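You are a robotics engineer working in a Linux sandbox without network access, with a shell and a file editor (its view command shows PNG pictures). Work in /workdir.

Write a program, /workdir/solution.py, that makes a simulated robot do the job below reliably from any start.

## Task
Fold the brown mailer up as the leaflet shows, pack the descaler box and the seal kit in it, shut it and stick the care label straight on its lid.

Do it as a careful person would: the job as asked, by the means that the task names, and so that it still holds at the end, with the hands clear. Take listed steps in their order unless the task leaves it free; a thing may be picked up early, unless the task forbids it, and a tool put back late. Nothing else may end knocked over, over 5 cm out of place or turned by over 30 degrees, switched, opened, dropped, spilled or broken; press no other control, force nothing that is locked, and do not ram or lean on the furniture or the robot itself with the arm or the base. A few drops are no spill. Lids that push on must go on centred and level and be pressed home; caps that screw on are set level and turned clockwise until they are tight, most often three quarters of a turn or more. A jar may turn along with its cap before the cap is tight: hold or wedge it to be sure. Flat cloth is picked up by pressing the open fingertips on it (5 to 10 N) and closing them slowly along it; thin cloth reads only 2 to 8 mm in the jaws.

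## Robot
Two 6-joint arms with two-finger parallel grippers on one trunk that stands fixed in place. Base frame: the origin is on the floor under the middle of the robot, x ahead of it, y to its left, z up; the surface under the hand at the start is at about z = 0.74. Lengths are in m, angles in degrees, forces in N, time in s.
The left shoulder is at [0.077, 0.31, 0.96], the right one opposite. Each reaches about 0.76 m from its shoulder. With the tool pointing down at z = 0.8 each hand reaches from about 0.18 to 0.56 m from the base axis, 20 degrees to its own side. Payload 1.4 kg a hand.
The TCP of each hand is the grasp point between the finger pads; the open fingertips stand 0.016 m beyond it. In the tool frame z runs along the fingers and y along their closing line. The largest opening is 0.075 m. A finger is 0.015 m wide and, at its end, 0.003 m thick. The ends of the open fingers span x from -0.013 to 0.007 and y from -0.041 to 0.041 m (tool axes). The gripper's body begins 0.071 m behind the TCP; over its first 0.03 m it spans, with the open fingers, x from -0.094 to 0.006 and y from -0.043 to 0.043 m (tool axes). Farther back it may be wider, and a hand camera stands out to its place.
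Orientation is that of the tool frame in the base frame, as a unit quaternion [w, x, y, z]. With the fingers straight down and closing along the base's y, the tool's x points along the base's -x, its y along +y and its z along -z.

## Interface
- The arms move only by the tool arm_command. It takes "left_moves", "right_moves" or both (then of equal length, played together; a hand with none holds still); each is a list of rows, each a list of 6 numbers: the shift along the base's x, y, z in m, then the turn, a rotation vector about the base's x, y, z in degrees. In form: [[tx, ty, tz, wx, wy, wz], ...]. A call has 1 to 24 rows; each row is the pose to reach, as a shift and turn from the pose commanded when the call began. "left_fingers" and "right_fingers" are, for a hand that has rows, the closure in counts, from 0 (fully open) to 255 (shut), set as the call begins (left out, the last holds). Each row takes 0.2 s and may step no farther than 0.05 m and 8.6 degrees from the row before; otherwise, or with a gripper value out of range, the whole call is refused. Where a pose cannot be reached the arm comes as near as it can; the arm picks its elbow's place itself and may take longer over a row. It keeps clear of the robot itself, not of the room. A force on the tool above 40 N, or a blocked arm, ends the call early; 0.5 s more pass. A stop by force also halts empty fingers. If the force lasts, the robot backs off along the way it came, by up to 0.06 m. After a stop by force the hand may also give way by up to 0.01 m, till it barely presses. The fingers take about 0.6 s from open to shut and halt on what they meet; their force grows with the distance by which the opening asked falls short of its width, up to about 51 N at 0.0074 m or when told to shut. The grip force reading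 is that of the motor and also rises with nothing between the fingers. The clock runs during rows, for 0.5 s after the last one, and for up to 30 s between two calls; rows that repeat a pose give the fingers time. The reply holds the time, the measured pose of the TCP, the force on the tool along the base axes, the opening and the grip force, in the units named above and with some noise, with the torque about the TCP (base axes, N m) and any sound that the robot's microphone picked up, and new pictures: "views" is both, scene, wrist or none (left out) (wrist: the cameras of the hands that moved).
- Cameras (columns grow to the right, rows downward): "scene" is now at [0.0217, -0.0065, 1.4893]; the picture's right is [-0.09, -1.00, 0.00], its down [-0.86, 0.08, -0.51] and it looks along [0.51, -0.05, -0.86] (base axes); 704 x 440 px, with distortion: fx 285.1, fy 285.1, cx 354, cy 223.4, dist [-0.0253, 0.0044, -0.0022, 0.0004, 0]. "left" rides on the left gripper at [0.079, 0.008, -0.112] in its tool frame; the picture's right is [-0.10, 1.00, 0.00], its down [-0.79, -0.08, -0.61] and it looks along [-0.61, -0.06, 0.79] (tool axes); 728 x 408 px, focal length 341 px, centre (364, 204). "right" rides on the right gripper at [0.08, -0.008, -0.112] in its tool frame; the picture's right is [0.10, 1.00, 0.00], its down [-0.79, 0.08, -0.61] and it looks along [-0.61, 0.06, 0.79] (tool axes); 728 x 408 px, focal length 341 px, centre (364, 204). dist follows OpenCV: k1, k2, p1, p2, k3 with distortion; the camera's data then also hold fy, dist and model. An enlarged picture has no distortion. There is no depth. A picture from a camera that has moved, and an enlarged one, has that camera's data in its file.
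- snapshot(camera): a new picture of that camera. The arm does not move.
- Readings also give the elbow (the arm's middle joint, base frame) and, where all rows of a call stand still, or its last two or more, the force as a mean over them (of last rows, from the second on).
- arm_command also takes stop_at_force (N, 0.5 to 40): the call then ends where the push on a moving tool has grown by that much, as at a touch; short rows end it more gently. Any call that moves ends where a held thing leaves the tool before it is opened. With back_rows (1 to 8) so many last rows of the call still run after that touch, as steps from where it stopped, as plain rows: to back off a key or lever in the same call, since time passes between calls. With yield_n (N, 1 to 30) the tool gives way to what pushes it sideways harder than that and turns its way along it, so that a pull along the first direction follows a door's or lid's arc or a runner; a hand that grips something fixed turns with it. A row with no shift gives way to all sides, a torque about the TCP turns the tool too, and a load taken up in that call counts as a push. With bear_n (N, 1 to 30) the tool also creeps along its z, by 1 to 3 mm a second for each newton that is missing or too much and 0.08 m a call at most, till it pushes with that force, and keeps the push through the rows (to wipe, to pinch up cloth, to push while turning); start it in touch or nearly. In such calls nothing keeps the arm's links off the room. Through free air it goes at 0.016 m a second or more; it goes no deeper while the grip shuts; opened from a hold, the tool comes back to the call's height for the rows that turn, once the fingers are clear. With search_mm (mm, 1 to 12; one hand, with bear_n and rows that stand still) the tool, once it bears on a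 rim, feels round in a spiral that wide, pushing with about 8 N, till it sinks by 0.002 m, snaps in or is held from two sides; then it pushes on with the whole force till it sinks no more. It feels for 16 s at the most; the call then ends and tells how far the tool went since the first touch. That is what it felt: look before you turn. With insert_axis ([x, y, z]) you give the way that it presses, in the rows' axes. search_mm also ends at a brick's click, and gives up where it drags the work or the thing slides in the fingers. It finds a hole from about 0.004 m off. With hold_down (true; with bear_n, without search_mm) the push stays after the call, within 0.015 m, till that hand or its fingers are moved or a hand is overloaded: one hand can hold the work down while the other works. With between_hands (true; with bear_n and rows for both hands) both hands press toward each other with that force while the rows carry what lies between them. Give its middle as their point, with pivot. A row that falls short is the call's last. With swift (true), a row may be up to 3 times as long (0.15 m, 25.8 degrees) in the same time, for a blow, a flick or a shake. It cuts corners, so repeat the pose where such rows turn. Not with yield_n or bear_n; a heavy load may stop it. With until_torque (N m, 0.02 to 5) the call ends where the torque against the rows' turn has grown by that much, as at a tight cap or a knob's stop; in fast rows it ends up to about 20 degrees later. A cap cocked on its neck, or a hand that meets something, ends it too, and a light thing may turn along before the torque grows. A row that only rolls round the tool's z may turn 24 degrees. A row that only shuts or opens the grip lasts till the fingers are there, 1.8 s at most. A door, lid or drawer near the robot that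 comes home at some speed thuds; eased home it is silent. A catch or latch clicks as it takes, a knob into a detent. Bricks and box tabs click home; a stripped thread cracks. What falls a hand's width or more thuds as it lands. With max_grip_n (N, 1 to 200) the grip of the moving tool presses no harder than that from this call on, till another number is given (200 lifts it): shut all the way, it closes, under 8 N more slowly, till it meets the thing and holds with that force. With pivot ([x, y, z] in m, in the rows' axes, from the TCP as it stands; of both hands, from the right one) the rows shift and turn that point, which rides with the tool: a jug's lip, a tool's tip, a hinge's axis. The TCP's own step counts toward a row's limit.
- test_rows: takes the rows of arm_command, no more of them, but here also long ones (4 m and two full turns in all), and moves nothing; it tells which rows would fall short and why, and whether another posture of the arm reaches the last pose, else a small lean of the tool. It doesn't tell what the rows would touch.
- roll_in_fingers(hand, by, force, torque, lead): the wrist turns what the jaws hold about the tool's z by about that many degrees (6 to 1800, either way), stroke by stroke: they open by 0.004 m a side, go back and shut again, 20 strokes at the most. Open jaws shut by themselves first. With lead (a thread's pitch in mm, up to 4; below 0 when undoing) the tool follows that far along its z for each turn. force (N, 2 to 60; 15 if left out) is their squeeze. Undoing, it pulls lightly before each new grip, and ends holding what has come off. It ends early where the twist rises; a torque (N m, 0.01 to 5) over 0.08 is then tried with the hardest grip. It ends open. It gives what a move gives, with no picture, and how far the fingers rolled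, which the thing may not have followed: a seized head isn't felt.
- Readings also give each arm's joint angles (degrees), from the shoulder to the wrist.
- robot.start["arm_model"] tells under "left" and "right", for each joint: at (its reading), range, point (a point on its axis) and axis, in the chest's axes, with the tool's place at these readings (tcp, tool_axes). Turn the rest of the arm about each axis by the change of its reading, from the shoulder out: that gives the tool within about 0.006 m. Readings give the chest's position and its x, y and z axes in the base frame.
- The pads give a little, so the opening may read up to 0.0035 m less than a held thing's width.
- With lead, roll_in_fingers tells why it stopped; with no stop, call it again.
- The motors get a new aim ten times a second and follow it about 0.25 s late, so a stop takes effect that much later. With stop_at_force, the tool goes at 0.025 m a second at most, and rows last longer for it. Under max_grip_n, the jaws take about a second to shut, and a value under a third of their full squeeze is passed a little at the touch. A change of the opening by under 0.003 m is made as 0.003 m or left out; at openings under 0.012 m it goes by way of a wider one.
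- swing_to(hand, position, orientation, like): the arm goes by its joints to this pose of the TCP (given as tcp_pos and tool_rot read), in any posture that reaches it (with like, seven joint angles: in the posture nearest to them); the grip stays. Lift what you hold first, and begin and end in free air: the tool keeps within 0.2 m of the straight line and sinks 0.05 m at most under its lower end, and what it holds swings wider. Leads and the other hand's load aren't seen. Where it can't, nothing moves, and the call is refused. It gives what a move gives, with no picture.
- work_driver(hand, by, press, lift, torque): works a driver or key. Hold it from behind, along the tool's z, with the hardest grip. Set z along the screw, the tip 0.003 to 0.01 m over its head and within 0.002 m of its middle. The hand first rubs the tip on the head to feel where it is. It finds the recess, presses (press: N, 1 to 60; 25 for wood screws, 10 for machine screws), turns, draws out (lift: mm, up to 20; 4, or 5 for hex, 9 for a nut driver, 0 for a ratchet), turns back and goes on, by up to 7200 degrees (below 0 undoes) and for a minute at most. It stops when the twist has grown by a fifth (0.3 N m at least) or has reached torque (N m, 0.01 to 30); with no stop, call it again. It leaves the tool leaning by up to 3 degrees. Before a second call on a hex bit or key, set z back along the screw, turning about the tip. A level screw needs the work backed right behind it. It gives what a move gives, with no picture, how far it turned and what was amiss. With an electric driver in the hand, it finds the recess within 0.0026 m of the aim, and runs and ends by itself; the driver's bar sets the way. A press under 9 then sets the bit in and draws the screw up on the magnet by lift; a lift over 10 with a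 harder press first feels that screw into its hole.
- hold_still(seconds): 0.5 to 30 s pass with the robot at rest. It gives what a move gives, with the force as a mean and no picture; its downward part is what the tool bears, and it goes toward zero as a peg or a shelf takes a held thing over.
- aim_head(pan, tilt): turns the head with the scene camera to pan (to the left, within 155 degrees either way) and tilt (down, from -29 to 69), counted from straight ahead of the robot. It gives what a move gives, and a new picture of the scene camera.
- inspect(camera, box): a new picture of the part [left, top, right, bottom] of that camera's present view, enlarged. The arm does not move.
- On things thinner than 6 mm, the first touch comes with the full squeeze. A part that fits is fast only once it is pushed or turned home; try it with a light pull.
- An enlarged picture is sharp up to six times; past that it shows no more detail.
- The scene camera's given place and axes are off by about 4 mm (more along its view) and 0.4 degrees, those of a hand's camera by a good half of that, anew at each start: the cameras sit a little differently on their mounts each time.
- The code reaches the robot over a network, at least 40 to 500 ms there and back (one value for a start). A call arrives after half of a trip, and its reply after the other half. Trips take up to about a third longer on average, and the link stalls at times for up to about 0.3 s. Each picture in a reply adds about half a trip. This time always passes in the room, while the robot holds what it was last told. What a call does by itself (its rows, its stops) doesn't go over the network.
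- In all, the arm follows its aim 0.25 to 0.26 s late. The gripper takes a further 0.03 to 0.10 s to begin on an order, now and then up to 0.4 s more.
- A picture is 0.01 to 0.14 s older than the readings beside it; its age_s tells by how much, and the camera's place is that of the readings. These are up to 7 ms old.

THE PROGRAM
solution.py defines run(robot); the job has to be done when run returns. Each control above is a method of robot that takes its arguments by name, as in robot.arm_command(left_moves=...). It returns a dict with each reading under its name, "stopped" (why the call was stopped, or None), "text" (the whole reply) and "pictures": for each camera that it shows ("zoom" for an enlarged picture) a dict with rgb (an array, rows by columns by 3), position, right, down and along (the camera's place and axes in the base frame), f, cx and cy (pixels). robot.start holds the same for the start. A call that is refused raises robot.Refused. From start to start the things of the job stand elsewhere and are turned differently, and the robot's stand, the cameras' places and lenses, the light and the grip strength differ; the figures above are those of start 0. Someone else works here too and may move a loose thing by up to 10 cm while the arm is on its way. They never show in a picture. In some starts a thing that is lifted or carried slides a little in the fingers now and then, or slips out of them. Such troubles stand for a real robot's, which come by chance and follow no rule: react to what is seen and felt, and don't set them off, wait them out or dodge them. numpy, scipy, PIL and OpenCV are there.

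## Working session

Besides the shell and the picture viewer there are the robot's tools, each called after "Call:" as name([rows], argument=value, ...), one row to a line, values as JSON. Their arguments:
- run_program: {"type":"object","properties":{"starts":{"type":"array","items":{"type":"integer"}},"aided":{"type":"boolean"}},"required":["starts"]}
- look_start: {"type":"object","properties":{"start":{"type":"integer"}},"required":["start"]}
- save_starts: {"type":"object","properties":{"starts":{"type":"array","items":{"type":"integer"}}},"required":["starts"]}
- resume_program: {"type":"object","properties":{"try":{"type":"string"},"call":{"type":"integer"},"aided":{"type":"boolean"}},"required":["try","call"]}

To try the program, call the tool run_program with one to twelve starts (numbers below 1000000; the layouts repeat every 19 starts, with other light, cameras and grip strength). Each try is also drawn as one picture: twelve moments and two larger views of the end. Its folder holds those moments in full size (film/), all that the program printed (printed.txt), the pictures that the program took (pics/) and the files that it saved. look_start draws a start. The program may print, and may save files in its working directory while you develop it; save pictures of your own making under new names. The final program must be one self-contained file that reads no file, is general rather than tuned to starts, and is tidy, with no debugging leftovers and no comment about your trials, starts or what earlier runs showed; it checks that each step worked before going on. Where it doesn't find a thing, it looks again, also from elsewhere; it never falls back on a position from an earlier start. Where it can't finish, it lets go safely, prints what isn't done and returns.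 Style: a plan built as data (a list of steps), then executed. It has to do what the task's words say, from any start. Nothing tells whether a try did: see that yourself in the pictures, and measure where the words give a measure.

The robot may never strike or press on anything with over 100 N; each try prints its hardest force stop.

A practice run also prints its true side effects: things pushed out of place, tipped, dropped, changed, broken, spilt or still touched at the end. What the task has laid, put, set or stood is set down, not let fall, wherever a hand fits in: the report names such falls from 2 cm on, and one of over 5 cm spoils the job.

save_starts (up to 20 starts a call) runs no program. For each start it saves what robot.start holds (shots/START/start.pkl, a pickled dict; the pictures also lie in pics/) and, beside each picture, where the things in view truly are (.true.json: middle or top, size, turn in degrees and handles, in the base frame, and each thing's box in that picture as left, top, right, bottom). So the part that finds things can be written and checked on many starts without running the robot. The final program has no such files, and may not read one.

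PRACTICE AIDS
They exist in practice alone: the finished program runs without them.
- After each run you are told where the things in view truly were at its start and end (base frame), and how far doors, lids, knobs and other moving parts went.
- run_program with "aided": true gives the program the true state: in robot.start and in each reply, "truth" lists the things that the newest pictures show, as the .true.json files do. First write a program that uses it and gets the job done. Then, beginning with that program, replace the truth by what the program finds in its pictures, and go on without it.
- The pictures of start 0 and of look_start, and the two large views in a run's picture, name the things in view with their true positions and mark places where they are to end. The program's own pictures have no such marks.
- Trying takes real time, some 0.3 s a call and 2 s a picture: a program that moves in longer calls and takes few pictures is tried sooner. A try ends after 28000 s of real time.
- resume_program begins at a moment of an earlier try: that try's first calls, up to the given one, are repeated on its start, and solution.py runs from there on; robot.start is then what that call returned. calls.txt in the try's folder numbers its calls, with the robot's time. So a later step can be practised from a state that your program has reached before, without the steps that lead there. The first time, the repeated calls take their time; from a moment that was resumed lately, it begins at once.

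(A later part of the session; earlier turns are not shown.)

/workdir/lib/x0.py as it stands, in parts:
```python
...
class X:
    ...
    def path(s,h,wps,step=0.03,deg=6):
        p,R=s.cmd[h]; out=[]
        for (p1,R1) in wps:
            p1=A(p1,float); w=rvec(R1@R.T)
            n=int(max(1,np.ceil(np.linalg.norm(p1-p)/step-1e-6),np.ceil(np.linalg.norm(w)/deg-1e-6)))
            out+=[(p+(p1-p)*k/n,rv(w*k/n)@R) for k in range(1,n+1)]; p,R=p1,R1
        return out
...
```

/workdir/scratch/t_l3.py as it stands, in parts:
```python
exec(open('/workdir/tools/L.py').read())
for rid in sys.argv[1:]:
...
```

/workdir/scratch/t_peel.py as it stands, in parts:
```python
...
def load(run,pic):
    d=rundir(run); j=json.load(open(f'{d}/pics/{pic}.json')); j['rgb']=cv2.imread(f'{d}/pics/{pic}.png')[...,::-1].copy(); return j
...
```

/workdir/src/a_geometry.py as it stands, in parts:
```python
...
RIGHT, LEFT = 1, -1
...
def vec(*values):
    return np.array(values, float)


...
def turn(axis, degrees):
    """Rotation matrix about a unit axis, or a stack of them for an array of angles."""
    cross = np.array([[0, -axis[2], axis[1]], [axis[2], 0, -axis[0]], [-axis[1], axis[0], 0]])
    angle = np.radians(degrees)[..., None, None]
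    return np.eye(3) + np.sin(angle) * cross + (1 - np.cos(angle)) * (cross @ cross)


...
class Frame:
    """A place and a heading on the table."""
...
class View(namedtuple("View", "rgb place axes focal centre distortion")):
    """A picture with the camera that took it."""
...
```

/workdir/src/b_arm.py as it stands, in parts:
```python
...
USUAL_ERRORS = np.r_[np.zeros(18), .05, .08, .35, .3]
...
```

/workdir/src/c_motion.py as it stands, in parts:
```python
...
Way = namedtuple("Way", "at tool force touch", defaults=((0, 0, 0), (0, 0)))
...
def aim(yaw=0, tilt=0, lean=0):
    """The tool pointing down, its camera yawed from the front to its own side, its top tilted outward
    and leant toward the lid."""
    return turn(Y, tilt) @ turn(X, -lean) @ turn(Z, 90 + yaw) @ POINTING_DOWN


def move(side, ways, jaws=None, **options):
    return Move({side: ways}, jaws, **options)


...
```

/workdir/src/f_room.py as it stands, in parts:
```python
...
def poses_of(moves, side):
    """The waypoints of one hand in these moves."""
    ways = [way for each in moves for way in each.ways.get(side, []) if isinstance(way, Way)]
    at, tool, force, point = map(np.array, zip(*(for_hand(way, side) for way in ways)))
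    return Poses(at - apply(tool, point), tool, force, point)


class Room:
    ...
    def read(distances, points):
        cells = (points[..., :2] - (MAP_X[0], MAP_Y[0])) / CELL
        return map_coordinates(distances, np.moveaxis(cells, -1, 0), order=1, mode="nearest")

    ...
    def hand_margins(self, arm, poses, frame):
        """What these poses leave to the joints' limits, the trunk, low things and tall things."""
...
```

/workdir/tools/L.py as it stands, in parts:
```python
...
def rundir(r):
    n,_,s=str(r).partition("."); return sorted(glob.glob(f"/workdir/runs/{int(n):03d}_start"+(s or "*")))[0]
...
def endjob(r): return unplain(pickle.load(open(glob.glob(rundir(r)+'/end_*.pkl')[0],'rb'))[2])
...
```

```bash
cd /workdir && cat src/c_motion.py && cat src/z_dev.py && cat tools/L.py
```

```text
# ---------------------------------------------------------------- motion

# A waypoint puts a point of the fingertips (touch, from their middle) at a place and pushes with a force.
# Waypoints are written for the right hand, and mirrored for the left. A plain number is a straight rise.
Way = namedtuple("Way", "at tool force touch", defaults=((0, 0, 0), (0, 0)))
Move = namedtuple("Move", "ways jaws step wait grip", defaults=(None, 25, 0, None))
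Rows = namedtuple("Rows", "tcp tool force point")
POINTING_DOWN = np.diag([-1., 1, -1])
OPEN, FULL_PUSH = 75, 8


def aim(yaw=0, tilt=0, lean=0):
    """The tool pointing down, its camera yawed from the front to its own side, its top tilted outward
    and leant toward the lid."""
    return turn(Y, tilt) @ turn(X, -lean) @ turn(Z, 90 + yaw) @ POINTING_DOWN


def move(side, ways, jaws=None, **options):
    return Move({side: ways}, jaws, **options)


def for_hand(way, side):
    """A waypoint's place, tool, force and point of the tool, for one of the hands."""
    mirror = vec(side, 1, 1)
    return (mirror * way.at, mirror[:, None] * way.tool * (1, side, 1), mirror * way.force,
            FINGERTIP + (way.touch[0], side * way.touch[1], 0))


def interpolate(state, ways, side, step, swivel=6):
    """Rows that lead from a state (TCP, tool, force) through the waypoints."""
    tcp, tool, force = state
    rows = []
    for way in ways:
        if isinstance(way, Way):
            at, to_tool, to_force, point = for_hand(way, side)
        else:
            point = FINGERTIP
            at, to_tool, to_force = (tcp + tool @ point) * (1, 1, 0) + way * Z, tool, np.zeros(3)
        start, swing = tcp + tool @ point, to_rotvec(to_tool @ tool.T)
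        spans = (np.linalg.norm(at - start) / step, np.linalg.norm(swing) / swivel, np.linalg.norm(to_force - force) / 2.5)
        count = max(1, int(np.ceil(max(spans) - 1e-6)))
        share = np.arange(1, count + 1)[:, None] / count
        tools = from_rotvec(share * swing) @ tool
        rows.append((start + share * (at - start) - tools @ point, tools, force + share * (to_force - force),
                     np.tile(point, (count, 1))))
        tcp, tool, force = (values[-1] for values in rows[-1][:3])
    return Rows(*map(np.concatenate, zip(*rows)))


def in_steps(start, poses):
    """The poses, with others put between wherever a step is longer than the robot takes."""
    steps = []
    for tcp, tool in poses:
        shift, swing = tcp - start[0], to_rotvec(tool @ start[1].T)
        count = int(max(np.linalg.norm(shift) / 49, np.linalg.norm(swing) / 8.5)) + 1
        steps += [(start[0] + shift * k / count, from_rotvec(swing * k / count) @ start[1]) for k in range(1, count + 1)]
        start = tcp, tool
    return steps


class Rig:
    """Drives both arms to true poses, allowing for their errors, friction and softness."""

    def __init__(self, robot):
        self.robot, self.reply = robot, robot.start
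        self.arms = {side: Arm(side, robot.start) for side in HAND}
        self.commanded = {side: self.reading(side) for side in HAND}
        self.joints = {side: self.read_joints(side) for side in HAND}
        self.drift = {side: np.zeros(6) for side in HAND}
        self.force = {side: np.zeros(3) for side in HAND}
        self.misses = {side: [np.zeros(6)] * 3 for side in HAND}
        self.clicks = 0

    def call(self, name, **arguments):
        try:
            reply = getattr(self.robot, name)(**arguments)
        except self.robot.Refused as refusal:
            raise Trouble(f"{name} was refused: {refusal}")
        if "left_tcp_pos" in reply:
            self.reply = reply
        self.clicks += len(re.findall(r"heard:.*click", reply.get("text", "")))
        return reply

    def reading(self, side):
        w, x, y, z = self.reply[f"{HAND[side]}_tool_rot"]
        return np.array(self.reply[f"{HAND[side]}_tcp_pos"]) * 1000 - TABLE_TOP, Rotation.from_quat([x, y, z, w]).as_matrix()

    def read_joints(self, side):
        return self.arms[side].inverse(*self.reading(side))

    def opening(self, side):
        return self.reply[f"{HAND[side]}_grip_width"] * 1000

    def state(self, side, frame):
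        """Where the hand was last sent, in a frame."""
        tcp, tool = self.arms[side].true_pose(self.joints[side])
        return frame.into(tcp), frame.axes.T @ tool, self.force[side] @ frame.axes

    def hand_view(self, side):
        picture = self.call("snapshot", camera=HAND[side])["pictures"][HAND[side]]
        return View.of(picture)

    def height_over_aim(self, side):
        """How far the hand has stayed above where it was last sent."""
        arm = self.arms[side]
        return (arm.true_pose(self.read_joints(side))[0] - arm.true_pose(self.joints[side])[0])[2]

    def joints_at(self, side, rows, frame):
        joints = self.arms[side].joints_for(frame.out(rows.tcp), frame.axes @ rows.tool)
        if self.arms[side].margin(joints).min() < 0:
            raise OutOfReach(f"the {HAND[side]} hand cannot reach that far")
        return joints

    def play(self, moves, frame):
        states = {side: self.state(side, frame) for side in HAND}

        def track(side, each):
            rows = interpolate(states[side], each.ways[side], side, each.step)
            states[side] = rows.tcp[-1], rows.tool[-1], rows.force[-1]
            return self.joints_at(side, rows, frame), rows.force @ frame.axes.T, rows.point

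        for each, tracks in [(each, {side: track(side, each) for side in each.ways}) for each in moves]:
            options = {} if each.grip is None else {"max_grip_n": each.grip}
            if each.jaws is not None:
                options.update({f"{HAND[side]}_fingers": round(255 * (1 - each.jaws / OPEN)) for side in tracks})
            self.send({side: self.commands(side, *track) for side, track in tracks.items()}, each.wait, options)
            for side in tracks:
                self.note_miss(side)

    def go_and_play(self, moves, frame):
        for side, ways in moves[0].ways.items():
            self.travel(side, ways[0], frame)
        self.play(moves, frame)

    def commands(self, side, joints, forces, points):
        """Poses to command so that the soft joints come to these angles and push with these forces."""
        arm, leads = self.arms[side], []
        for row in joints:
            self.drift[side] = np.clip(self.drift[side] + (row - self.joints[side]) / .15, -1, 1)
            self.joints[side] = row
            leads.append(self.drift[side] * JOINT_FRICTION)
        aims = joints + leads - self.usual_miss(side)
        pushes = arm.give(joints, forces, points)

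        def poses(share):
            return list(zip(*arm.forward(np.clip(aims + share * pushes, arm.low + .3, arm.high - .3))))

        # A hard push aims far beyond the hand, and has to be eased where it would aim into the robot's trunk.
        hardest, share = np.linalg.norm(forces, axis=1).argmax(), 1
        push = np.linalg.norm(forces[hardest])
        while push > FULL_PUSH and share * push > 2 and self.falls_short(side, poses(1.05 * share)[hardest]):
            share -= 2 / push
        self.force[side] = share * forces[-1]
        return poses(share)

    def rows(self, side, poses):
        tcp0, tool0 = self.commanded[side]
        return {f"{HAND[side]}_moves": [[*map(float, (tcp - tcp0) / 1000), *map(float, to_rotvec(tool @ tool0.T))] for tcp, tool in poses]}

    def falls_short(self, side, pose):
        return "would fall short" in self.call("test_rows", **self.rows(side, [pose]))["text"]

    def usual_miss(self, side):
        return np.mean(self.misses[side][-40:], 0)

    def note_miss(self, side):
        """Learns by how much the joints come to rest beside their aim in free air."""
        tcp, tool, force = self.state(side, AHEAD)
        miss = self.read_joints(side) - self.joints[side]
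        if (tcp + tool @ FINGERTIP)[2] > 70 and not force.any() and np.abs(miss).max() < 2.5:
            self.misses[side].append(self.usual_miss(side) + np.clip(miss, -.7, .7))

    def send(self, tracks, wait=0, options=None, patience=3):
        tracks = {side: in_steps(self.commanded[side], poses) for side, poses in tracks.items()}
        count = max(map(len, tracks.values())) + wait
        tracks = {side: poses + poses[-1:] * (count - len(poses)) for side, poses in tracks.items()}
        done = 0
        while done < count:
            arguments, before = dict(options or {}), dict(self.commanded)
            for side, poses in tracks.items():
                arguments.update(self.rows(side, poses[done:done + 24]))
            try:
                reply = self.call("arm_command", **arguments)
            except Trouble:
                # A refused call may have been broken off on its way.
                self.call("hold_still", seconds=.5)
                self.start_from_readings("")
                raise
            self.commanded.update({side: poses[done:done + 24][-1] for side, poses in tracks.items()})
            stopped = reply["stopped"] or ""
            at_rest = [side for side in HAND if all(np.linalg.norm(tcp - before[side][0]) < 15 for tcp, _ in tracks.get(side, []))]
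            if patience and ("held thing" in stopped or any(f"{HAND[side]} hand" in stopped for side in at_rest)):
                # Card that leaves the jaws or jolts a hand at rest stops both where they stand, so both are sent on afresh.
                done += int(re.search(r"row (\d+)", stopped)[1])
                self.commanded = {side: self.reading(side) for side in HAND}
                self.send({side: [tracks[side][done - 1] if side in tracks else before[side]] for side in HAND}, 2, options, patience - 1)
            elif stopped or re.search(r"short|out of reach|would meet", reply["text"]):
                self.start_from_readings(stopped)
                raise Trouble(stopped or "a hand fell short of its path")
            else:
                done += 24

    def start_from_readings(self, stopped):
        """After a movement has gone wrong, each hand is sent to where it stands."""
        for side, hand in HAND.items():
            stands, self.joints[side] = self.reading(side), self.read_joints(side)
            self.drift[side], self.force[side] = np.zeros(6), np.zeros(3)
            if not stopped:
                self.call("swing_to", hand=hand, position=self.reply[f"{hand}_tcp_pos"], orientation=self.reply[f"{hand}_tool_rot"],
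                          like=self.reply[f"{hand}_joint angles"])
            self.commanded[side] = stands

    def travel(self, side, way, frame):
        """Goes by the joints to a far pose, no lower than the lower end."""
        arm = self.arms[side]
        rows = interpolate(self.state(side, frame), [way], side, 1000, 360)
        start, end = self.joints[side], self.joints_at(side, rows, frame)[-1]
        joints = np.linspace(start, end, int(np.abs(end - start).max() / 4) + 3)
        tcp, tool = arm.forward(joints)
        for lift in (1, .75, .5, .25, 0):
            raised = arm.inverse(tcp + lift * np.outer(np.maximum(tcp[[0, -1], 2].min() - tcp[:, 2], 0), Z), tool)
            if arm.margin(raised).min() >= 0:
                joints = raised
                break
        self.send({side: self.commands(side, joints[1:], np.zeros((len(joints) - 1, 3)), FINGERTIP)})
        self.note_miss(side)


# ---- development harness
import pickle, time, traceback, os
np.set_printoptions(precision=1, suppress=True, linewidth=200)
SHORT = lambda n: ''.join(w[0] for w in n.split()) if ' ' in n else n
DEV = dict(calls=0, looks=[], t0=time.time(), log=[], step='')
def T(rig): return {t['name']: t for t in rig.reply_any.get('truth') or []} if hasattr(rig, 'reply_any') else {}
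_call = Rig.call
def call(self, name, **k):
    DEV['calls'] += 1; r = _call(self, name, **k); self.reply_any = {'truth': r.get('truth')} if name != 'test_rows' else getattr(self, 'reply_any', {})
    extra = name != 'test_rows' and [l for l in r.get('text', '').split('\n') if re.search('heard|short|reach|meet|leant|stopped in', l)]
    if name == 'test_rows' and 'would fall short' in r['text']: print(' (eased)', end='')
    if extra: print('   !', DEV['calls'], ' / '.join(extra)[:230])
    DEV['log'].append((DEV['calls'], DEV['step'], name, {a: b for a, b in k.items() if 'moves' not in a}, {a: b for a, b in r.items() if a not in ('pictures',)}, {s: self.arms[s].true_pose(self.read_joints(s)) for s in HAND}, {s: self.arms[s].true_pose(self.joints[s]) for s in HAND}))
    for t in r.get('truth') or []:
        if 'centre' in t and not t['name'].startswith('brown mailer ') and t['name'] in ('brown mailer', 'seal kit', 'descaler box', 'care label', 'care set board', 'label feeder'):
            c = np.array(t['centre']) * 1000; o = DEV.setdefault('where', {}).get(t['name']); DEV['where'][t['name']] = c; DEV.setdefault('first', {}).setdefault(t['name'], c); DEV.setdefault('last', {})[t['name']] = t
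            near = min(np.linalg.norm(self.reading(s)[0] + TABLE_TOP - c) for s in HAND)
            if o is not None and np.linalg.norm(c - o) > 8 and (t['name'] in ('care set board', 'label feeder') or near > 40) and not ('slide' in DEV['step'] and t['name'] == 'brown mailer' and name == 'arm_command' and len(k) > 3): DEV.setdefault('moved', []).append(f"#{DEV['calls']} {t['name']} {(c - o).round()} near {near:.0f} in {DEV['step']}")
    DEV.setdefault('angles', {}).update(true_angles(T(self)))
    return r
Rig.call = call
def true_angles(t):
    a = {n: t['brown mailer ' + n] for n in PANELS if 'brown mailer ' + n in t}
    return {n: v['now'] for n, v in a.items() if 'now' in v}
_fm = find_mailer
def find_mailer(view, table, on_table, balls, frame, expected, loose, locked):
    t0 = time.time(); out = _fm(view, table, on_table, balls, frame, expected, loose, locked); t = T(DEV['job'].rig); ta = DEV.get('angles', {}); m = t.get('brown mailer')
    e = vec(*(out[0].origin[:2] - np.array(m['centre'][:2]) * 1000), wrap(out[0].yaw - m['yaw'])) if m else None
    print(f"  #{DEV['calls']} {out[0].pose} e{e} s{out[2]:.2f}", ' '.join(f"{SHORT(n)}={out[1].get(n, 0):.0f}/{ta.get(n, np.nan):.0f}" for n in PANELS if n in loose or abs(ta.get(n, out[1].get(n, 0)) - out[1].get(n, 0)) > (13 if 'inner' in n or 'top' in n else 6)))
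    DEV['looks'].append(dict(call=DEV['calls'], step=DEV['step'], view=tuple(view), table=table, frame=frame.pose, expected=expected, former=dict(DEV['job'].angles), loose=loose, locked=set(locked), truth=t, out=(out[0].pose, out[1], out[2])))
    return out
_Room = Room.__init__
def room_init(self, view, table, mailer, goods, label):
    goods = list(goods); _Room(self, view, table, mailer, goods, label)
    DEV.setdefault('rooms', []).append(dict(view=tuple(view), table=table, frame=DEV['job'].frame.pose, goods=[g.pose for g in goods], label=label and label.pose, truth=T(DEV['job'].rig)))
Room.__init__ = room_init
_wp = Room.work_place
def work_place(self, arms, stages, now):
    g, least = _wp(self, arms, stages, now); print('  goal', g.pose, self.mailer_margins(stages[0].rim, g).round(), *(self.hand_margins(arms[s], stages[0].poses[s], g).round() for s in HAND), f'{least:.2f} now {self.work_strain(arms, stages, now):.2f}'); return g, least
def spy(cls, name, show):
    f = getattr(cls, name)
    def g(self, *a):
        r = f(self, *a); print(' ', name, show(r, *a)); return r
    setattr(cls, name, g)
spy(Job, 'lies_in_tray', lambda r, n: r); spy(Job, 'peel_label', lambda r, g, l: (r, tuple(g), l.pose))
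_hoa = Rig.height_over_aim
def hoa(self, side):
    r = _hoa(self, side)
    if self.state(side, AHEAD)[0][2] > 40: print(f' h{r:.1f}', end='')
    return r
Rig.height_over_aim = hoa
spy(Room, 'edge_to_shove', lambda r, *a: r and r.pose)
_rl = refind_label
def refind_label(view, frame, height, doubt):
    r = _rl(view, frame, height, doubt)
    if doubt != .1 or height != FEEDER.height: print('  label', frame.into(r.frame.origin), round(wrap(r.frame.yaw - frame.yaw), 1), round(r.bottom), round(r.share, 2))
    return r
Room.work_place = work_place
_sight = Arm.sight
def sight(self, view, joints, faces):
    before = self.true_pose(joints)[0]; b = self.true_view(view, joints); ok = _sight(self, view, joints, faces)
    if ok: s = self.sightings[-1]; a = self.true_view(view, joints); d = lambda v: np.linalg.norm(s.place + s.axes @ v.axes.T @ (before - v.place) - before); print(f' cal {d(b):.1f}>{d(a):.1f}', end='')
    else: print(' cal X', end='')
    return ok
Arm.sight = sight
_touch = Arm.touch
def touch(self, joints):
    low = lambda: (lambda p: (p[0] + (FINGERTIP + BLADE) @ p[1].T)[:, 2].min())(self.true_pose(joints)); a = low(); _touch(self, joints); print(f' touch {a:.1f}>{low():.1f}', end='')
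Arm.touch = touch
def plain(o):
    if isinstance(o, tuple) and hasattr(o, '_fields'): return ('NT', type(o).__name__, [plain(v) for v in o])
    if isinstance(o, (list, tuple)): return type(o)(plain(v) for v in o)
    if isinstance(o, dict): return {k: plain(v) for k, v in o.items()}
    if type(o).__name__ in ('Job', 'Rig', 'Arm', 'Room', 'Frame'): return ('OB', type(o).__name__, {k: plain(v) for k, v in o.__dict__.items() if k not in ('robot', 'reply')})
    return o
def unplain(o):
    if isinstance(o, tuple) and len(o) == 3 and isinstance(o[0], str) and o[0] == 'NT': return globals()[o[1]](*map(unplain, o[2]))
    if isinstance(o, tuple) and len(o) == 3 and isinstance(o[0], str) and o[0] == 'OB': c = globals()[o[1]]; x = c.__new__(c); x.__dict__.update(unplain(o[2])); return x
    if isinstance(o, (list, tuple)): return type(o)(unplain(v) for v in o)
    if isinstance(o, dict): return {k: unplain(v) for k, v in o.items()}
    return o
def tr(job, *names):
    t = T(job.rig); return ' '.join(f"{n[:4]} {job.frame.into(np.array(t[n]['centre']) * 1000 - TABLE_TOP).round()} y{wrap(t[n]['yaw'] - job.frame.yaw):.0f} t{t[n]['tilt']}" for n in names or ('seal kit', 'descaler box', 'care label') if n in t)
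def keep(job, tag, side=None, names=()):
    v = job.hand_view(side) if side else job.close_up(job.frame, job.angles); a = job.rig.arms[side or 1]
    pickle.dump(dict(view=tuple(v), truth=T(job.rig), frame=job.frame.pose, table=job.table, pose=a.true_pose(job.rig.read_joints(side or 1))), open(f'k_{tag}.pkl', 'wb'))
    print(' #', DEV['calls'], tag, tr(job, *names), 'w', round(job.rig.opening(-1), 1), round(job.rig.opening(1), 1))
def stepwise(job, moves, frame=None, tag=None, every=0):
    frame = frame or job.frame; n = 0
    for m in moves:
        (side, ways), = m.ways.items()
        for k, w in enumerate(ways):
            job.rig.play([m._replace(ways={side: [w]}, wait=m.wait * (k == len(ways) - 1))], frame); n += 1
            if every and n % every == 0: keep(job, f'{tag}{n}'); keep(job, f'{tag}{n}h', side)
_bo = Job.back_off
def back_off(self): DEV.setdefault('retries', []).append(f"{DEV['calls']} {DEV['step']}"); _bo(self)
Job.back_off = back_off
def dump(job, tag): pickle.dump((DEV['step'], DEV['calls'], plain(job)), open(f"{tag}_{DEV['calls']}.pkl", 'wb'))
def steps(job, first, last):
    for s in PLAN[[first in s.task for s in PLAN].index(True):[last in s.task for s in PLAN].index(True) + 1]:
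        DEV['step'] = s.task; print(s.task); s.action(job, *s.arguments)
def run(robot):
    first = 0
    if RESUME:
        task, DEV['calls'], job = pickle.load(open('/workdir/runs/' + RESUME, 'rb')); job = unplain(job); job.rig.robot, job.rig.reply = robot, robot.start
        first = [s.task for s in PLAN].index(FROM or task) + (not FROM)
        job.__dict__ = {**Job(robot).__dict__, **job.__dict__}; job.rig.__dict__ = {**Rig(robot).__dict__, **job.rig.__dict__}
    else: job = Job(robot)
    DEV['job'] = job; end = 'DONE'
    try:
        if 'experiment' in globals(): experiment(job); return
        for n, step in list(enumerate(PLAN))[first:]:
            DEV['step'] = step.task; print(f'\n[{n}] {step.task}', end=''); job.attempt(step)
            pickle.dump((step.task, DEV['calls'], plain(job)), open(f"s{n:02d}_{DEV['calls']}.pkl", 'wb'))
            if UNTIL and UNTIL in step.task: break
    except Trouble as e: end = f'TROUBLE in [{n}] {DEV["step"]}: {e}' if 'experiment' not in globals() else f'TROUBLE {e}'
    except Exception: end = 'CRASH ' + traceback.format_exc()[-700:]
    finally:
        pickle.dump((DEV['step'], DEV['calls'], plain(job)), open(f"end_{DEV['calls']}.pkl", 'wb'))
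        for l in DEV['looks'] + DEV.get('rooms', []): l['view'] = (cv2.imencode('.png', l['view'][0])[1],) + l['view'][1:]
        pickle.dump({k: DEV.get(k) for k in ('looks', 'rooms', 'log')}, open('dev.pkl', 'wb'))
        print('MOVED', *DEV.get('moved', []), sep='\n  ')
        L = DEV.get('last', {}); summary = ''
        if 'brown mailer' in L:
            m = L['brown mailer']; F = Frame(*np.array(m['centre'][:2]) * 1000, m['yaw'])
            summary = f'box {F.pose} ' + ' '.join(f"{n[:4]} {F.into(np.array(L[n]['centre']) * 1000 - TABLE_TOP).round()} y{wrap(L[n]['yaw'] - F.yaw):.0f} t{L[n]['tilt']}" for n in ('seal kit', 'descaler box', 'care label') if n in L)
            summary += ' ' + ' '.join(f'{SHORT(n)}={v:.0f}' for n, v in DEV['angles'].items() if abs(v - 90) > 3.5 and abs(v) > 2)
        print('\n' + '=' * PAD + '\n', end, 'calls', DEV['calls'], 'real', round(time.time() - DEV['t0']), 'sim', job.rig.reply['t'], 'clicks', job.rig.clicks, 'retries', DEV.get('retries', []), DEV.get('say', summary))
import pickle,sys,glob,os
src=''.join(open(f).read() for f in sorted(glob.glob('/workdir/src/[a-y]_*.py'))); exec(src)
np.set_printoptions(precision=1,suppress=True,linewidth=200)
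sys.path.insert(0,'/workdir/tools'); from montage import montage
def rundir(r):
    n,_,s=str(r).partition("."); return sorted(glob.glob(f"/workdir/runs/{int(n):03d}_start"+(s or "*")))[0]
def dev(r): return pickle.load(open(rundir(r)+'/dev.pkl','rb'))
def vw(l): return View(cv2.imdecode(l['view'][0],1),*l['view'][1:])
def draw(v,faces,col=(0,0,255),im=None):
    im=v.rgb[...,::-1].copy() if im is None else im
    for f in faces: cv2.polylines(im,[np.int32((v.project(f)-.5)*8)],True,col,1,cv2.LINE_AA,3)
    return im
def tang(t): return {n:t['brown mailer '+n]['now'] for n in PANELS if 'now' in t.get('brown mailer '+n,{})}
_z=open('/workdir/src/z_dev.py').read(); exec(_z[_z.index('def plain'):_z.index('def tr(')])
def endjob(r): return unplain(pickle.load(open(glob.glob(rundir(r)+'/end_*.pkl')[0],'rb'))[2])
def joints(arm,side,moves,F):
    p=poses_of(moves,side); return arm.joints_for(F.out(p.tcp),F.axes@p.tool)
def picv(r,n):
    import json; from PIL import Image
    f=glob.glob(rundir(r)+f'/pics/{n:03d}_*.png')[0]; d=json.load(open(f[:-3]+'json')); d['rgb']=np.array(Image.open(f).convert('RGB')); return View.of(d)
```

```bash
cd /workdir && for r in 120_start401 120_start420 120_start439 120_start418; do echo == $r; tail -c 900 runs/$r/printed.txt; ls runs/$r; done
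```

```text
== 120_start401
===========================================================================================================================================================================================================================================================================================================================================================================================================================================================================================================================================================================================================================================
 DONE calls 84 real 137 sim 197.7 clicks 0 retries [] (0, 40) | w26 h-0.5 L0,0 y0 t0 | w26 h0.5 L0,2 y0 t0 | w17 h0.3 L1,4 y0 t0 | w17 h-0.3 L0,2 y0 t0 | w8 h-0.2 L1,4 y0 t0 | w8 h-1.8 L0,1 y0 t0 | w0 h1.0 L-19,-58 y-5 t131 | w0 h1.6 L-28,-75 y-5 t180 | w0 h0.0 L-28,-75 y-5 t180
calls.txt
dev.pkl
end_84.pkl
film
film.png
k_a.pkl
k_p0.pkl
k_p1.pkl
k_p5.pkl
k_p6.pkl
k_p7.pkl
k_p8.pkl
pics
printed.txt
solution.py
== 120_start420
=======================================================================================================================================================================================================================================================================================================================================================================================================================================================================================================================================================================================================================================================
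 DONE calls 84 real 137 sim 191.0 clicks 0 retries [] (0, 40) | w26 h-1.6 L0,0 y0 t0 | w26 h1.1 L1,3 y0 t0 | w17 h0.9 L2,5 y0 t0 | w17 h-1.1 L0,2 y0 t0 | w8 h-2.9 L0,3 y1 t5 | w8 h-1.0 L0,2 y1 t2 | w0 h1.1 L3,-53 y0 t75 | w0 h0.7 L3,-53 y0 t75 | w0 h1.2 L3,-53 y0 t75
calls.txt
dev.pkl
end_84.pkl
film
film.png
k_a.pkl
k_p0.pkl
k_p1.pkl
k_p5.pkl
k_p6.pkl
k_p7.pkl
k_p8.pkl
pics
printed.txt
solution.py
== 120_start439
============================================================================================================================================================================================================================================================================================================================================================================================================================================================================================================================================================================================================================================
 DONE calls 85 real 133 sim 178.7 clicks 0 retries [] (0, 40) | w26 h-0.3 L0,0 y0 t0 | w26 h0.7 L0,2 y0 t0 | w17 h0.2 L0,4 y0 t0 | w17 h-0.8 L0,1 y0 t0 | w8 h-4.1 L0,1 y0 t0 | w8 h-1.6 L0,0 y0 t0 | w0 h-2.6 L-18,-75 y2 t180 | w0 h0.3 L-18,-75 y2 t180 | w0 h-0.4 L-18,-75 y2 t180
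calls.txt
dev.pkl
end_85.pkl
film
film.png
k_a.pkl
k_p0.pkl
k_p1.pkl
k_p5.pkl
k_p6.pkl
k_p7.pkl
k_p8.pkl
pics
printed.txt
solution.py
== 120_start418
========================================================================================================================================================================================================================================================================================================================================================================================================================================================================================================================================================================================================================================================
 DONE calls 82 real 131 sim 178.3 clicks 0 retries [] (28, 40) | w26 h-1.1 L0,0 y0 t0 | w26 h0.8 L0,3 y0 t0 | w17 h0.9 L0,5 y0 t0 | w17 h-0.1 L0,3 y0 t0 | w8 h-0.2 L0,5 y0 t0 | w8 h-0.3 L0,3 y0 t0 | w0 h3.1 L1,6 y-1 t5 | w0 h0.7 L-1,11 y0 t34 | w0 h0.5 L-8,60 y0 t39
calls.txt
dev.pkl
end_82.pkl
film
film.png
k_a.pkl
k_p0.pkl
k_p1.pkl
k_p5.pkl
k_p6.pkl
k_p7.pkl
k_p8.pkl
pics
printed.txt
solution.py
```

```bash
cd /workdir && cat > scratch/v_peel.py <<'E'
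exec(open('/workdir/tools/L.py').read())
r=sys.argv[1]; ims=[]
for t in ('a','p0','p1','p5','p6','p7','p8'):
    f=rundir(r)+f'/k_{t}.pkl'
    if not os.path.exists(f): continue
    k=pickle.load(open(f,'rb')); v=View(*k['view']); im=v.rgb[...,::-1].copy()
    im=cv2.resize(im[100:408,180:560],None,fx=1.3,fy=1.3)
    cv2.putText(im,t,(5,20),0,.7,(0,0,255),2); ims.append(im)
while len(ims)%3: ims.append(ims[0]*0)
cv2.imwrite('/workdir/scratch/v.png',np.vstack([np.hstack(ims[i:i+3]) for i in range(0,len(ims),3)]))
E
python3 scratch/v_peel.py 120.420
```

```text
(no output)
```

View /workdir/scratch/v.png

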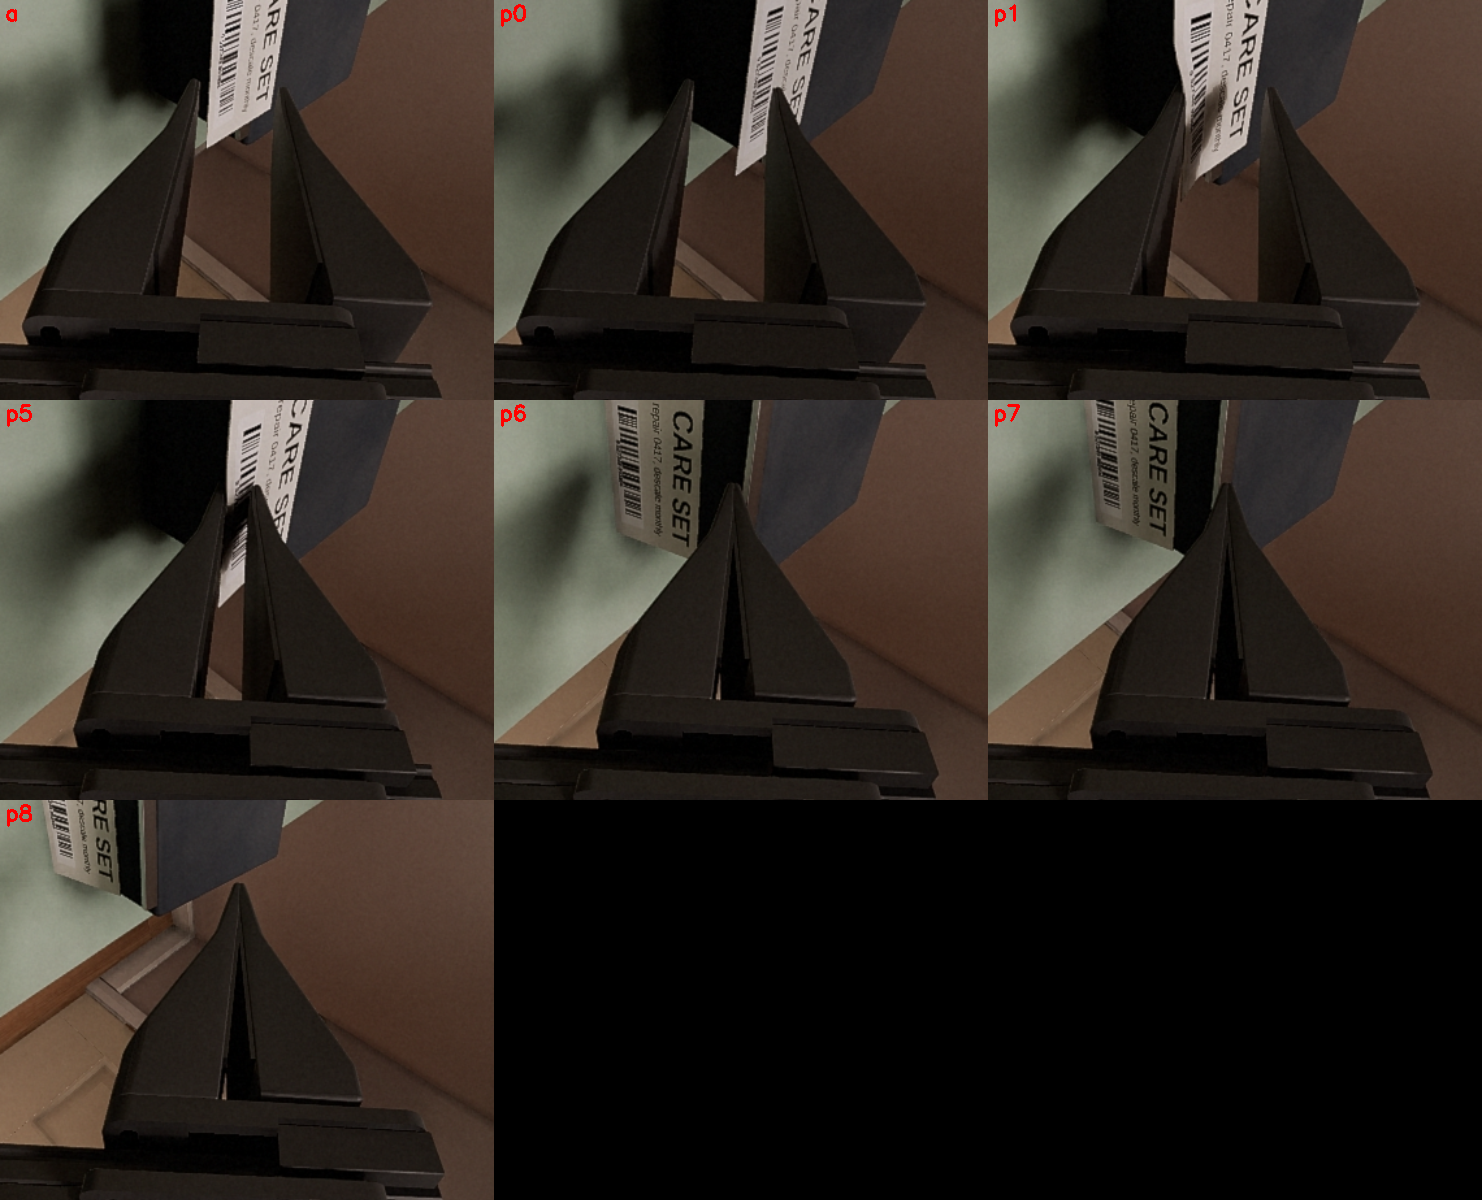

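```bash
cd /workdir && ls shots | head -30 && cat src/b_arm.py && ls scratch/*.py | tr '\n' ' '
```

```text
0
1
10
11
12
13
14
15
16
17
18
2
3
4
5
6
7
8
9
# ---------------------------------------------------------------- the arms

SHOULDER_OFFSET, UPPER_ARM, FOREARM, WRIST = 20, 264, vec(245, 0, 60), 74
ELBOW_STRAIGHT = -np.degrees(np.arctan2(FOREARM[0], FOREARM[2]))
TOOL_AT_ZERO = np.column_stack([-Z, Y, X])
WRIST_TO_TCP = vec(43.9, 0, 166.4)
FINGERTIP = vec(.5, 0, 16)
BLADE = vec(*[(x, way * half, -back) for x, back, half in ((6.5, 0, 1.7), (-5.5, 0, 1.7), (7, 8, 3.1), (-12.8, 8, 3.1))
              for way in (1, -1)])
PRESSED_CARD = 1
LINK_MASSES = vec(1.47, .98, .47, .4, .6)
JOINT_STIFFNESS = vec(80, 80, 80, 20, 10, 10) * 1000
JOINT_FRICTION = vec(.14, .4, .24, .33, .22, .18)
# An arm's errors: joint offsets, the shoulder's shift and turn, the camera's, and four joints' sag.
USUAL_ERRORS = np.r_[np.zeros(18), .05, .08, .35, .3]
ERROR_SPREAD = vec(.7, .7, .7, 2, 2, 2.5, 8, 8, 5, .6, .6, .6, 2, 2, 2, .22, .22, .22, .06, .08, .35, .3)
# Balls that roughly fill a hand: their middles in the tool's frame, and their radii.
HAND_BALLS = vec((-4, 0, 2, 15), (-20, 0, -30, 30), *((x, y, -82, 36) for x in (-18, -70) for y in (-22, 22)),
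                 (-44, 0, -125, 42), (-44, 0, -166, 45), (20, 0, -135, 14), (48, 0, -128, 14), (80, 0, -118, 22))
Sighting = namedtuple("Sighting", "joints mount_place mount_axes place axes weight")


class Arm:
    """Kinematics of one arm, as its motors read it and as its hand camera shows it to be."""

    def __init__(self, side, start):
        model = start["arm_model"][HAND[side]]
        chest = np.array(start["chest position"]) * 1000 - TABLE_TOP
        self.base = chest + np.array(model["point"][0]) * (1000, 1000, 0)
        ranges = np.delete(np.array(model["range"]), 2, 0) - vec(0, 0, 90, 0, 90, 0)[:, None]
        self.low, self.high = np.sort(ranges * vec(side, 1, 1, 1, side, side)[:, None]).T
        self.low[2] = max(self.low[2], ELBOW_STRAIGHT + 5)
        self.errors = USUAL_ERRORS
        self.sightings = self.touches = ()

    def chain(self, joints):
        """Points on the six joint axes with the TCP after them, the axes, and the tool's orientation."""
        yaw, shoulder, elbow, pitch, swing, roll = np.moveaxis(joints, -1, 0)
        plane = turn(Z, yaw)
        wrist = plane @ turn(Y, shoulder + elbow + pitch)
        tool = wrist @ turn(Z, -swing) @ turn(X, roll) @ TOOL_AT_ZERO
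        links = [np.broadcast_to(self.base, tool.shape[:-1]), plane @ X * SHOULDER_OFFSET,
                 plane @ turn(Y, shoulder) @ Z * UPPER_ARM, plane @ turn(Y, shoulder + elbow) @ FOREARM,
                 wrist @ X * WRIST, np.zeros(tool.shape[:-1]), tool @ WRIST_TO_TCP]
        axes = [plane @ Z, plane @ Y, plane @ Y, plane @ Y, -wrist @ Z, tool @ Z]
        return np.cumsum(links, 0), np.array(axes), tool

    def forward(self, joints):
        points, _, tool = self.chain(joints)
        return points[-1], tool

    def inverse(self, tcp, tool):
        """Joint angles for poses of the TCP; nan where they are out of reach."""
        wrist = tcp - tool @ WRIST_TO_TCP - self.base
        yaw = heading(wrist)
        rest = turn(Z, -yaw) @ tool @ TOOL_AT_ZERO.T
        swing = np.arcsin(np.clip(-rest[..., 1, 0], -1, 1))
        slope = np.arctan2(-rest[..., 2, 0], rest[..., 0, 0])
        roll = np.arctan2(-rest[..., 1, 2], rest[..., 1, 1])
        out = np.hypot(wrist[..., 0], wrist[..., 1]) - SHOULDER_OFFSET - WRIST * np.cos(slope)
        up = wrist[..., 2] + WRIST * np.sin(slope)
        forearm = np.linalg.norm(FOREARM)
        cosine = (out ** 2 + up ** 2 - UPPER_ARM ** 2 - forearm ** 2) / (2 * UPPER_ARM * forearm)
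        bend = np.arccos(np.where(np.abs(cosine) < 1, cosine, np.nan))
        shoulder = np.arctan2(out, up) - np.arctan2(forearm * np.sin(bend), UPPER_ARM + forearm * cosine)
        elbow = bend + np.radians(ELBOW_STRAIGHT)
        return np.stack([yaw, *np.degrees([shoulder, elbow, wrap(slope - shoulder - elbow, 2 * np.pi), swing, roll])], -1)

    def margin(self, joints):
        """Roughly how far the hand can go on before a joint is at its limit or the arm is stretched out."""
        to_limit = 3 * np.minimum(joints - self.low, self.high - joints).min(-1)
        to_stretch = (UPPER_ARM + np.linalg.norm(FOREARM)) / 8 * np.radians(joints[..., 2] - ELBOW_STRAIGHT) ** 2
        return np.nan_to_num(np.minimum(to_limit, to_stretch), nan=-270)

    def give(self, joints, force, point):
        """How far the soft joints give when they push with this force at this point of the tool."""
        points, axes, tool = self.chain(joints)
        lever = points[-1] + apply(tool, point) - points[:6]
        return np.degrees(np.moveaxis((np.cross(lever, force) * axes).sum(-1), 0, -1) / JOINT_STIFFNESS)

    def slack(self, joints, errors):
        """How far each joint truly stands from its reading."""
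        points, axes, tool = self.chain(joints)
        middles = [*(points[1:4] + points[2:5]) / 2, points[5], points[5] + tool @ Z * 85]
        slack = errors[:6] + 0 * joints
        for joint in (1, 2, 3, 4):
            moment = sum(np.cross(middle - points[joint], -.00981 * mass * Z)
                         for middle, mass in zip(middles[joint - 1:], LINK_MASSES[joint - 1:]))
            slack[..., joint] += errors[17 + joint] * (moment * axes[joint]).sum(-1)
        return slack

    def true_pose(self, joints, errors=None):
        errors = self.errors if errors is None else errors
        tcp, tool = self.forward(joints + self.slack(joints, errors))
        askew = from_rotvec(errors[9:12])
        return self.base + errors[6:9] + (tcp - self.base) @ askew.T, askew @ tool

    def joints_for(self, tcp, tool):
        """The joint readings at which the TCP truly is at these poses."""
        askew = from_rotvec(self.errors[9:12])
        joints = self.inverse(self.base + (tcp - self.base - self.errors[6:9]) @ askew, askew.T @ tool)
        return joints - self.slack(joints - self.errors[:6], self.errors)

    def balls(self, joints):
        """Middles and radii of balls that roughly fill the forearm and the hand."""
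        tcp, tool = self.true_pose(joints)
        points, axes, _ = self.chain(joints)
        links = [*np.linspace(*points[2:4], 7), points[4], points[4] - 50 * axes[4]]
        return [(at, 50) for at in links] + [(tcp + tool @ ball[:3], ball[3]) for ball in HAND_BALLS]

    def camera_pose(self, joints, mount_place, mount_axes, errors):
        tcp, tool = self.true_pose(joints, errors)
        return tcp + apply(tool, mount_place + errors[12:15]), tool @ from_rotvec(errors[15:18]) @ mount_axes

    def mount(self, view, joints):
        tcp, tool = self.forward(joints)
        return (view.place - tcp) @ tool, tool.T @ view.axes

    def true_view(self, view, joints):
        place, axes = self.camera_pose(joints, *self.mount(view, joints), self.errors)
        return view._replace(place=place, axes=axes)

    def sight(self, view, joints, faces):
        """Measures the camera's true pose by its picture of the flat blank, and learns from it."""
        believed = self.true_view(view, joints)
        fit = fit_rim(lit_warmth(view), .06, lambda change: (believed.moved(change), faces), np.zeros(6),
                      vec(20, 20, 20, 4, 4, 4), (40, 25, 12, 6, 4, 3) if len(self.sightings) < 3 else (15, 8, 4, 3))
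        if fit.matches < 130:
            return False
        measured = believed.moved(fit.values)
        # The arm also stands a little off in ways that no model catches, about its TCP.
        about_tcp = np.eye(6)
        about_tcp[:3, 3:] = -np.cross(np.eye(3), np.radians(self.true_pose(joints)[0] - measured.place)).T
        doubt = np.linalg.inv(fit.information) + about_tcp * vec(.5, .5, .4, .12, .12, .12) ** 2 @ about_tcp.T
        self.sightings += (Sighting(joints, *self.mount(view, joints), measured.place, measured.axes,
                                    np.linalg.inv(np.linalg.cholesky(doubt))),)
        self.learn()
        return True

    def touch(self, joints):
        """Learns from the closed fingers resting on the flat blank."""
        self.touches += (joints,)
        self.learn()

    def learn(self):
        """Fits the arm's errors to the camera poses that were measured and to the touches."""
        seen = Sighting(*map(np.array, zip(*self.sightings)))

        def misfit(errors):
            place, axes = self.camera_pose(seen.joints, seen.mount_place, seen.mount_axes, errors)
            off = np.hstack([place - seen.place, to_rotvec(axes @ seen.axes.transpose(0, 2, 1))])
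            heights = vec(*((tcp + (FINGERTIP + BLADE) @ tool.T)[:, 2].min() for tcp, tool in
                            (self.true_pose(joints, errors) for joints in self.touches)))
            return np.r_[(errors - USUAL_ERRORS) / ERROR_SPREAD, apply(seen.weight, off).ravel(), (heights - PRESSED_CARD) / .4]

        self.errors = least_squares(misfit, self.errors, loss="soft_l1", f_scale=2, max_nfev=15).x


scratch/col.py scratch/dev_097.py scratch/ear.py scratch/ear2.py scratch/ed1.py scratch/ed2.py scratch/lab_ik.py scratch/lay.py scratch/m1.py scratch/p1.py scratch/reach.py scratch/t.py scratch/t_10.py scratch/t_all.py scratch/t_arm.py scratch/t_b.py scratch/t_board.py scratch/t_e2.py scratch/t_est.py scratch/t_f.py scratch/t_fb.py scratch/t_fs.py scratch/t_fw.py scratch/t_g.py scratch/t_g2.py scratch/t_g3.py scratch/t_g4.py scratch/t_g5.py scratch/t_g6.py scratch/t_goods.py scratch/t_grip.py scratch/t_k.py scratch/t_l.py scratch/t_l2.py scratch/t_l3.py scratch/t_lab.py scratch/t_look.py scratch/t_map.py scratch/t_marg.py scratch/t_marg2.py scratch/t_mask.py scratch/t_p.py scratch/t_pack.py scratch/t_peel.py scratch/t_pk.py scratch/t_plan.py scratch/t_port.py scratch/t_pry.py scratch/t_pry2.py scratch/t_pry3.py scratch/t_px.py scratch/t_reach2.py scratch/t_reach3.py scratch/t_rep.py scratch/t_roll.py scratch/t_rooms.py scratch/t_seat.py scratch/t_sl.py scratch/t_sl2.py scratch/t_stage.py scratch/t_tight.py scratch/t_track.py scratch/t_two.py scratch/t_two2.py scratch/t_vis.py scratch/t_z.py scratch/top.py scratch/v_peel.py scratch/x4_old.py 
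```

```bash
cd /workdir && python3 - <<'E'
import json,glob
for s in range(19):
    fs=glob.glob(f'shots/{s}/**/*scene.true.json',recursive=True)
    if not fs: print(s,'none'); continue
    d=json.load(open(fs[0])); d=d if isinstance(d,list) else d.get('things',d)
    t={x['name']:x for x in d}
    print(s,*[(n[:6],[round(c*1000) for c in t[n]['centre']],t[n]['yaw']) for n in ('care label','label feeder') if n in t])
print(t['care label'],t['label feeder'])
E
```

```text
0 ('care l', [295, -404, 815], -91.0)
1 ('care l', [431, -333, 815], -98.0)
2 ('care l', [321, -427, 815], -99.0)
3 ('care l', [539, -341, 815], -83.0)
4 ('care l', [494, -383, 815], -126.0)
5 ('care l', [474, -271, 815], -115.0)
6 ('care l', [523, -354, 815], -107.0)
7 ('care l', [389, -364, 815], -62.0)
8 ('care l', [465, -409, 815], -83.0)
9 ('care l', [521, -323, 815], -98.0)
10 ('care l', [416, -363, 815], -79.0)
11 ('care l', [308, -315, 815], -71.0)
12 ('care l', [466, -467, 815], -83.0)
13 ('care l', [475, -423, 815], -80.0)
14 ('care l', [389, -513, 815], -55.0)
15 ('care l', [463, -465, 815], -91.0)
16 ('care l', [503, -453, 815], -81.0)
17 ('care l', [471, -325, 815], -95.0)
18 ('care l', [313, -463, 815], -55.0)Traceback (most recent call last):
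  File "<stdin>", line 8, in <module>
KeyError: 'label feeder'
```

```bash
cd /workdir && cat > scratch/t_sw.py <<'E'
exec(open('/workdir/tools/L.py').read())
job=endjob('120.401'); arms=job.rig.arms; room=job.room
arms[1].errors=USUAL_ERRORS
LAB={0:(295,-404,-91),2:(321,-427,-99),11:(308,-315,-71),18:(313,-463,-55),7:(389,-364,-62),14:(389,-513,-55),10:(416,-363,-79),1:(431,-333,-98)}
for lay,p in LAB.items():
    F=Frame(*p); print('layout',lay)
    for roll in (0,180):
        out=[]
        for sw in (-45,-30,-15,0,15,28,40,55,70,90):
            best='--'
            for sl in range(0,50,2):
                tool=turn(Z,sw)@turn(X,-sl)@aim(-90,0,-90)@turn(Z,roll)
                ms=[move(RIGHT,[Way(vec(0,v,75+z),tool) for v,z in ((-35,25),(-35,-5),(-12,-12),(-10,0),(-15,40))])]
                m=room.hand_margins(arms[1],poses_of(ms,1),F)[:2]
                if m.min()>6: best=sl;break
            out.append(f'{sw}:{best}')
        print('  ',roll,*out)
print(arms[1].low,arms[1].high)
E
python3 scratch/t_sw.py
```

```text
layout 0
   0 -45:-- -30:-- -15:-- 0:-- 15:-- 28:-- 40:40 55:40 70:38 90:38
   180 -45:44 -30:-- -15:-- 0:-- 15:-- 28:-- 40:-- 55:-- 70:-- 90:--
layout 2
   0 -45:-- -30:-- -15:-- 0:40 15:40 28:40 40:40 55:40 70:38 90:38
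   180 -45:40 -30:46 -15:-- 0:-- 15:-- 28:-- 40:-- 55:-- 70:-- 90:--
layout 11
   0 -45:-- -30:-- -15:-- 0:40 15:40 28:40 40:40 55:40 70:36 90:36
   180 -45:46 -30:-- -15:-- 0:-- 15:-- 28:-- 40:-- 55:-- 70:18 90:32
layout 18
   0 -45:42 -30:40 -15:40 0:40 15:38 28:38 40:42 55:-- 70:-- 90:--
   180 -45:-- -30:-- -15:-- 0:-- 15:-- 28:-- 40:-- 55:-- 70:-- 90:--
layout 7
   0 -45:40 -30:28 -15:18 0:14 15:6 28:8 40:18 55:34 70:48 90:--
   180 -45:38 -30:42 -15:-- 0:-- 15:-- 28:4 40:12 55:-- 70:-- 90:--
layout 14
   0 -45:16 -30:8 -15:4 0:10 15:30 28:48 40:-- 55:-- 70:-- 90:--
   180 -45:24 -30:-- -15:-- 0:-- 15:-- 28:-- 40:-- 55:-- 70:-- 90:--
layout 10
   0 -45:34 -30:34 -15:28 0:20 15:10 28:4 40:4 55:14 70:32 90:--
   180 -45:20 -30:28 -15:34 0:34 15:-- 28:-- 40:-- 55:-- 70:-- 90:--
layout 1
   0 -45:-- -30:-- -15:32 0:30 15:26 28:18 40:10 55:4 70:6 90:26
   180 -45:4 -30:12 -15:22 0:28 15:32 28:30 40:-- 55:-- 70:-- 90:--
[-148.   -88.   -71.2  -88.   -88.  -118. ] [173. 118.  85.  88.  88. 118.]
```

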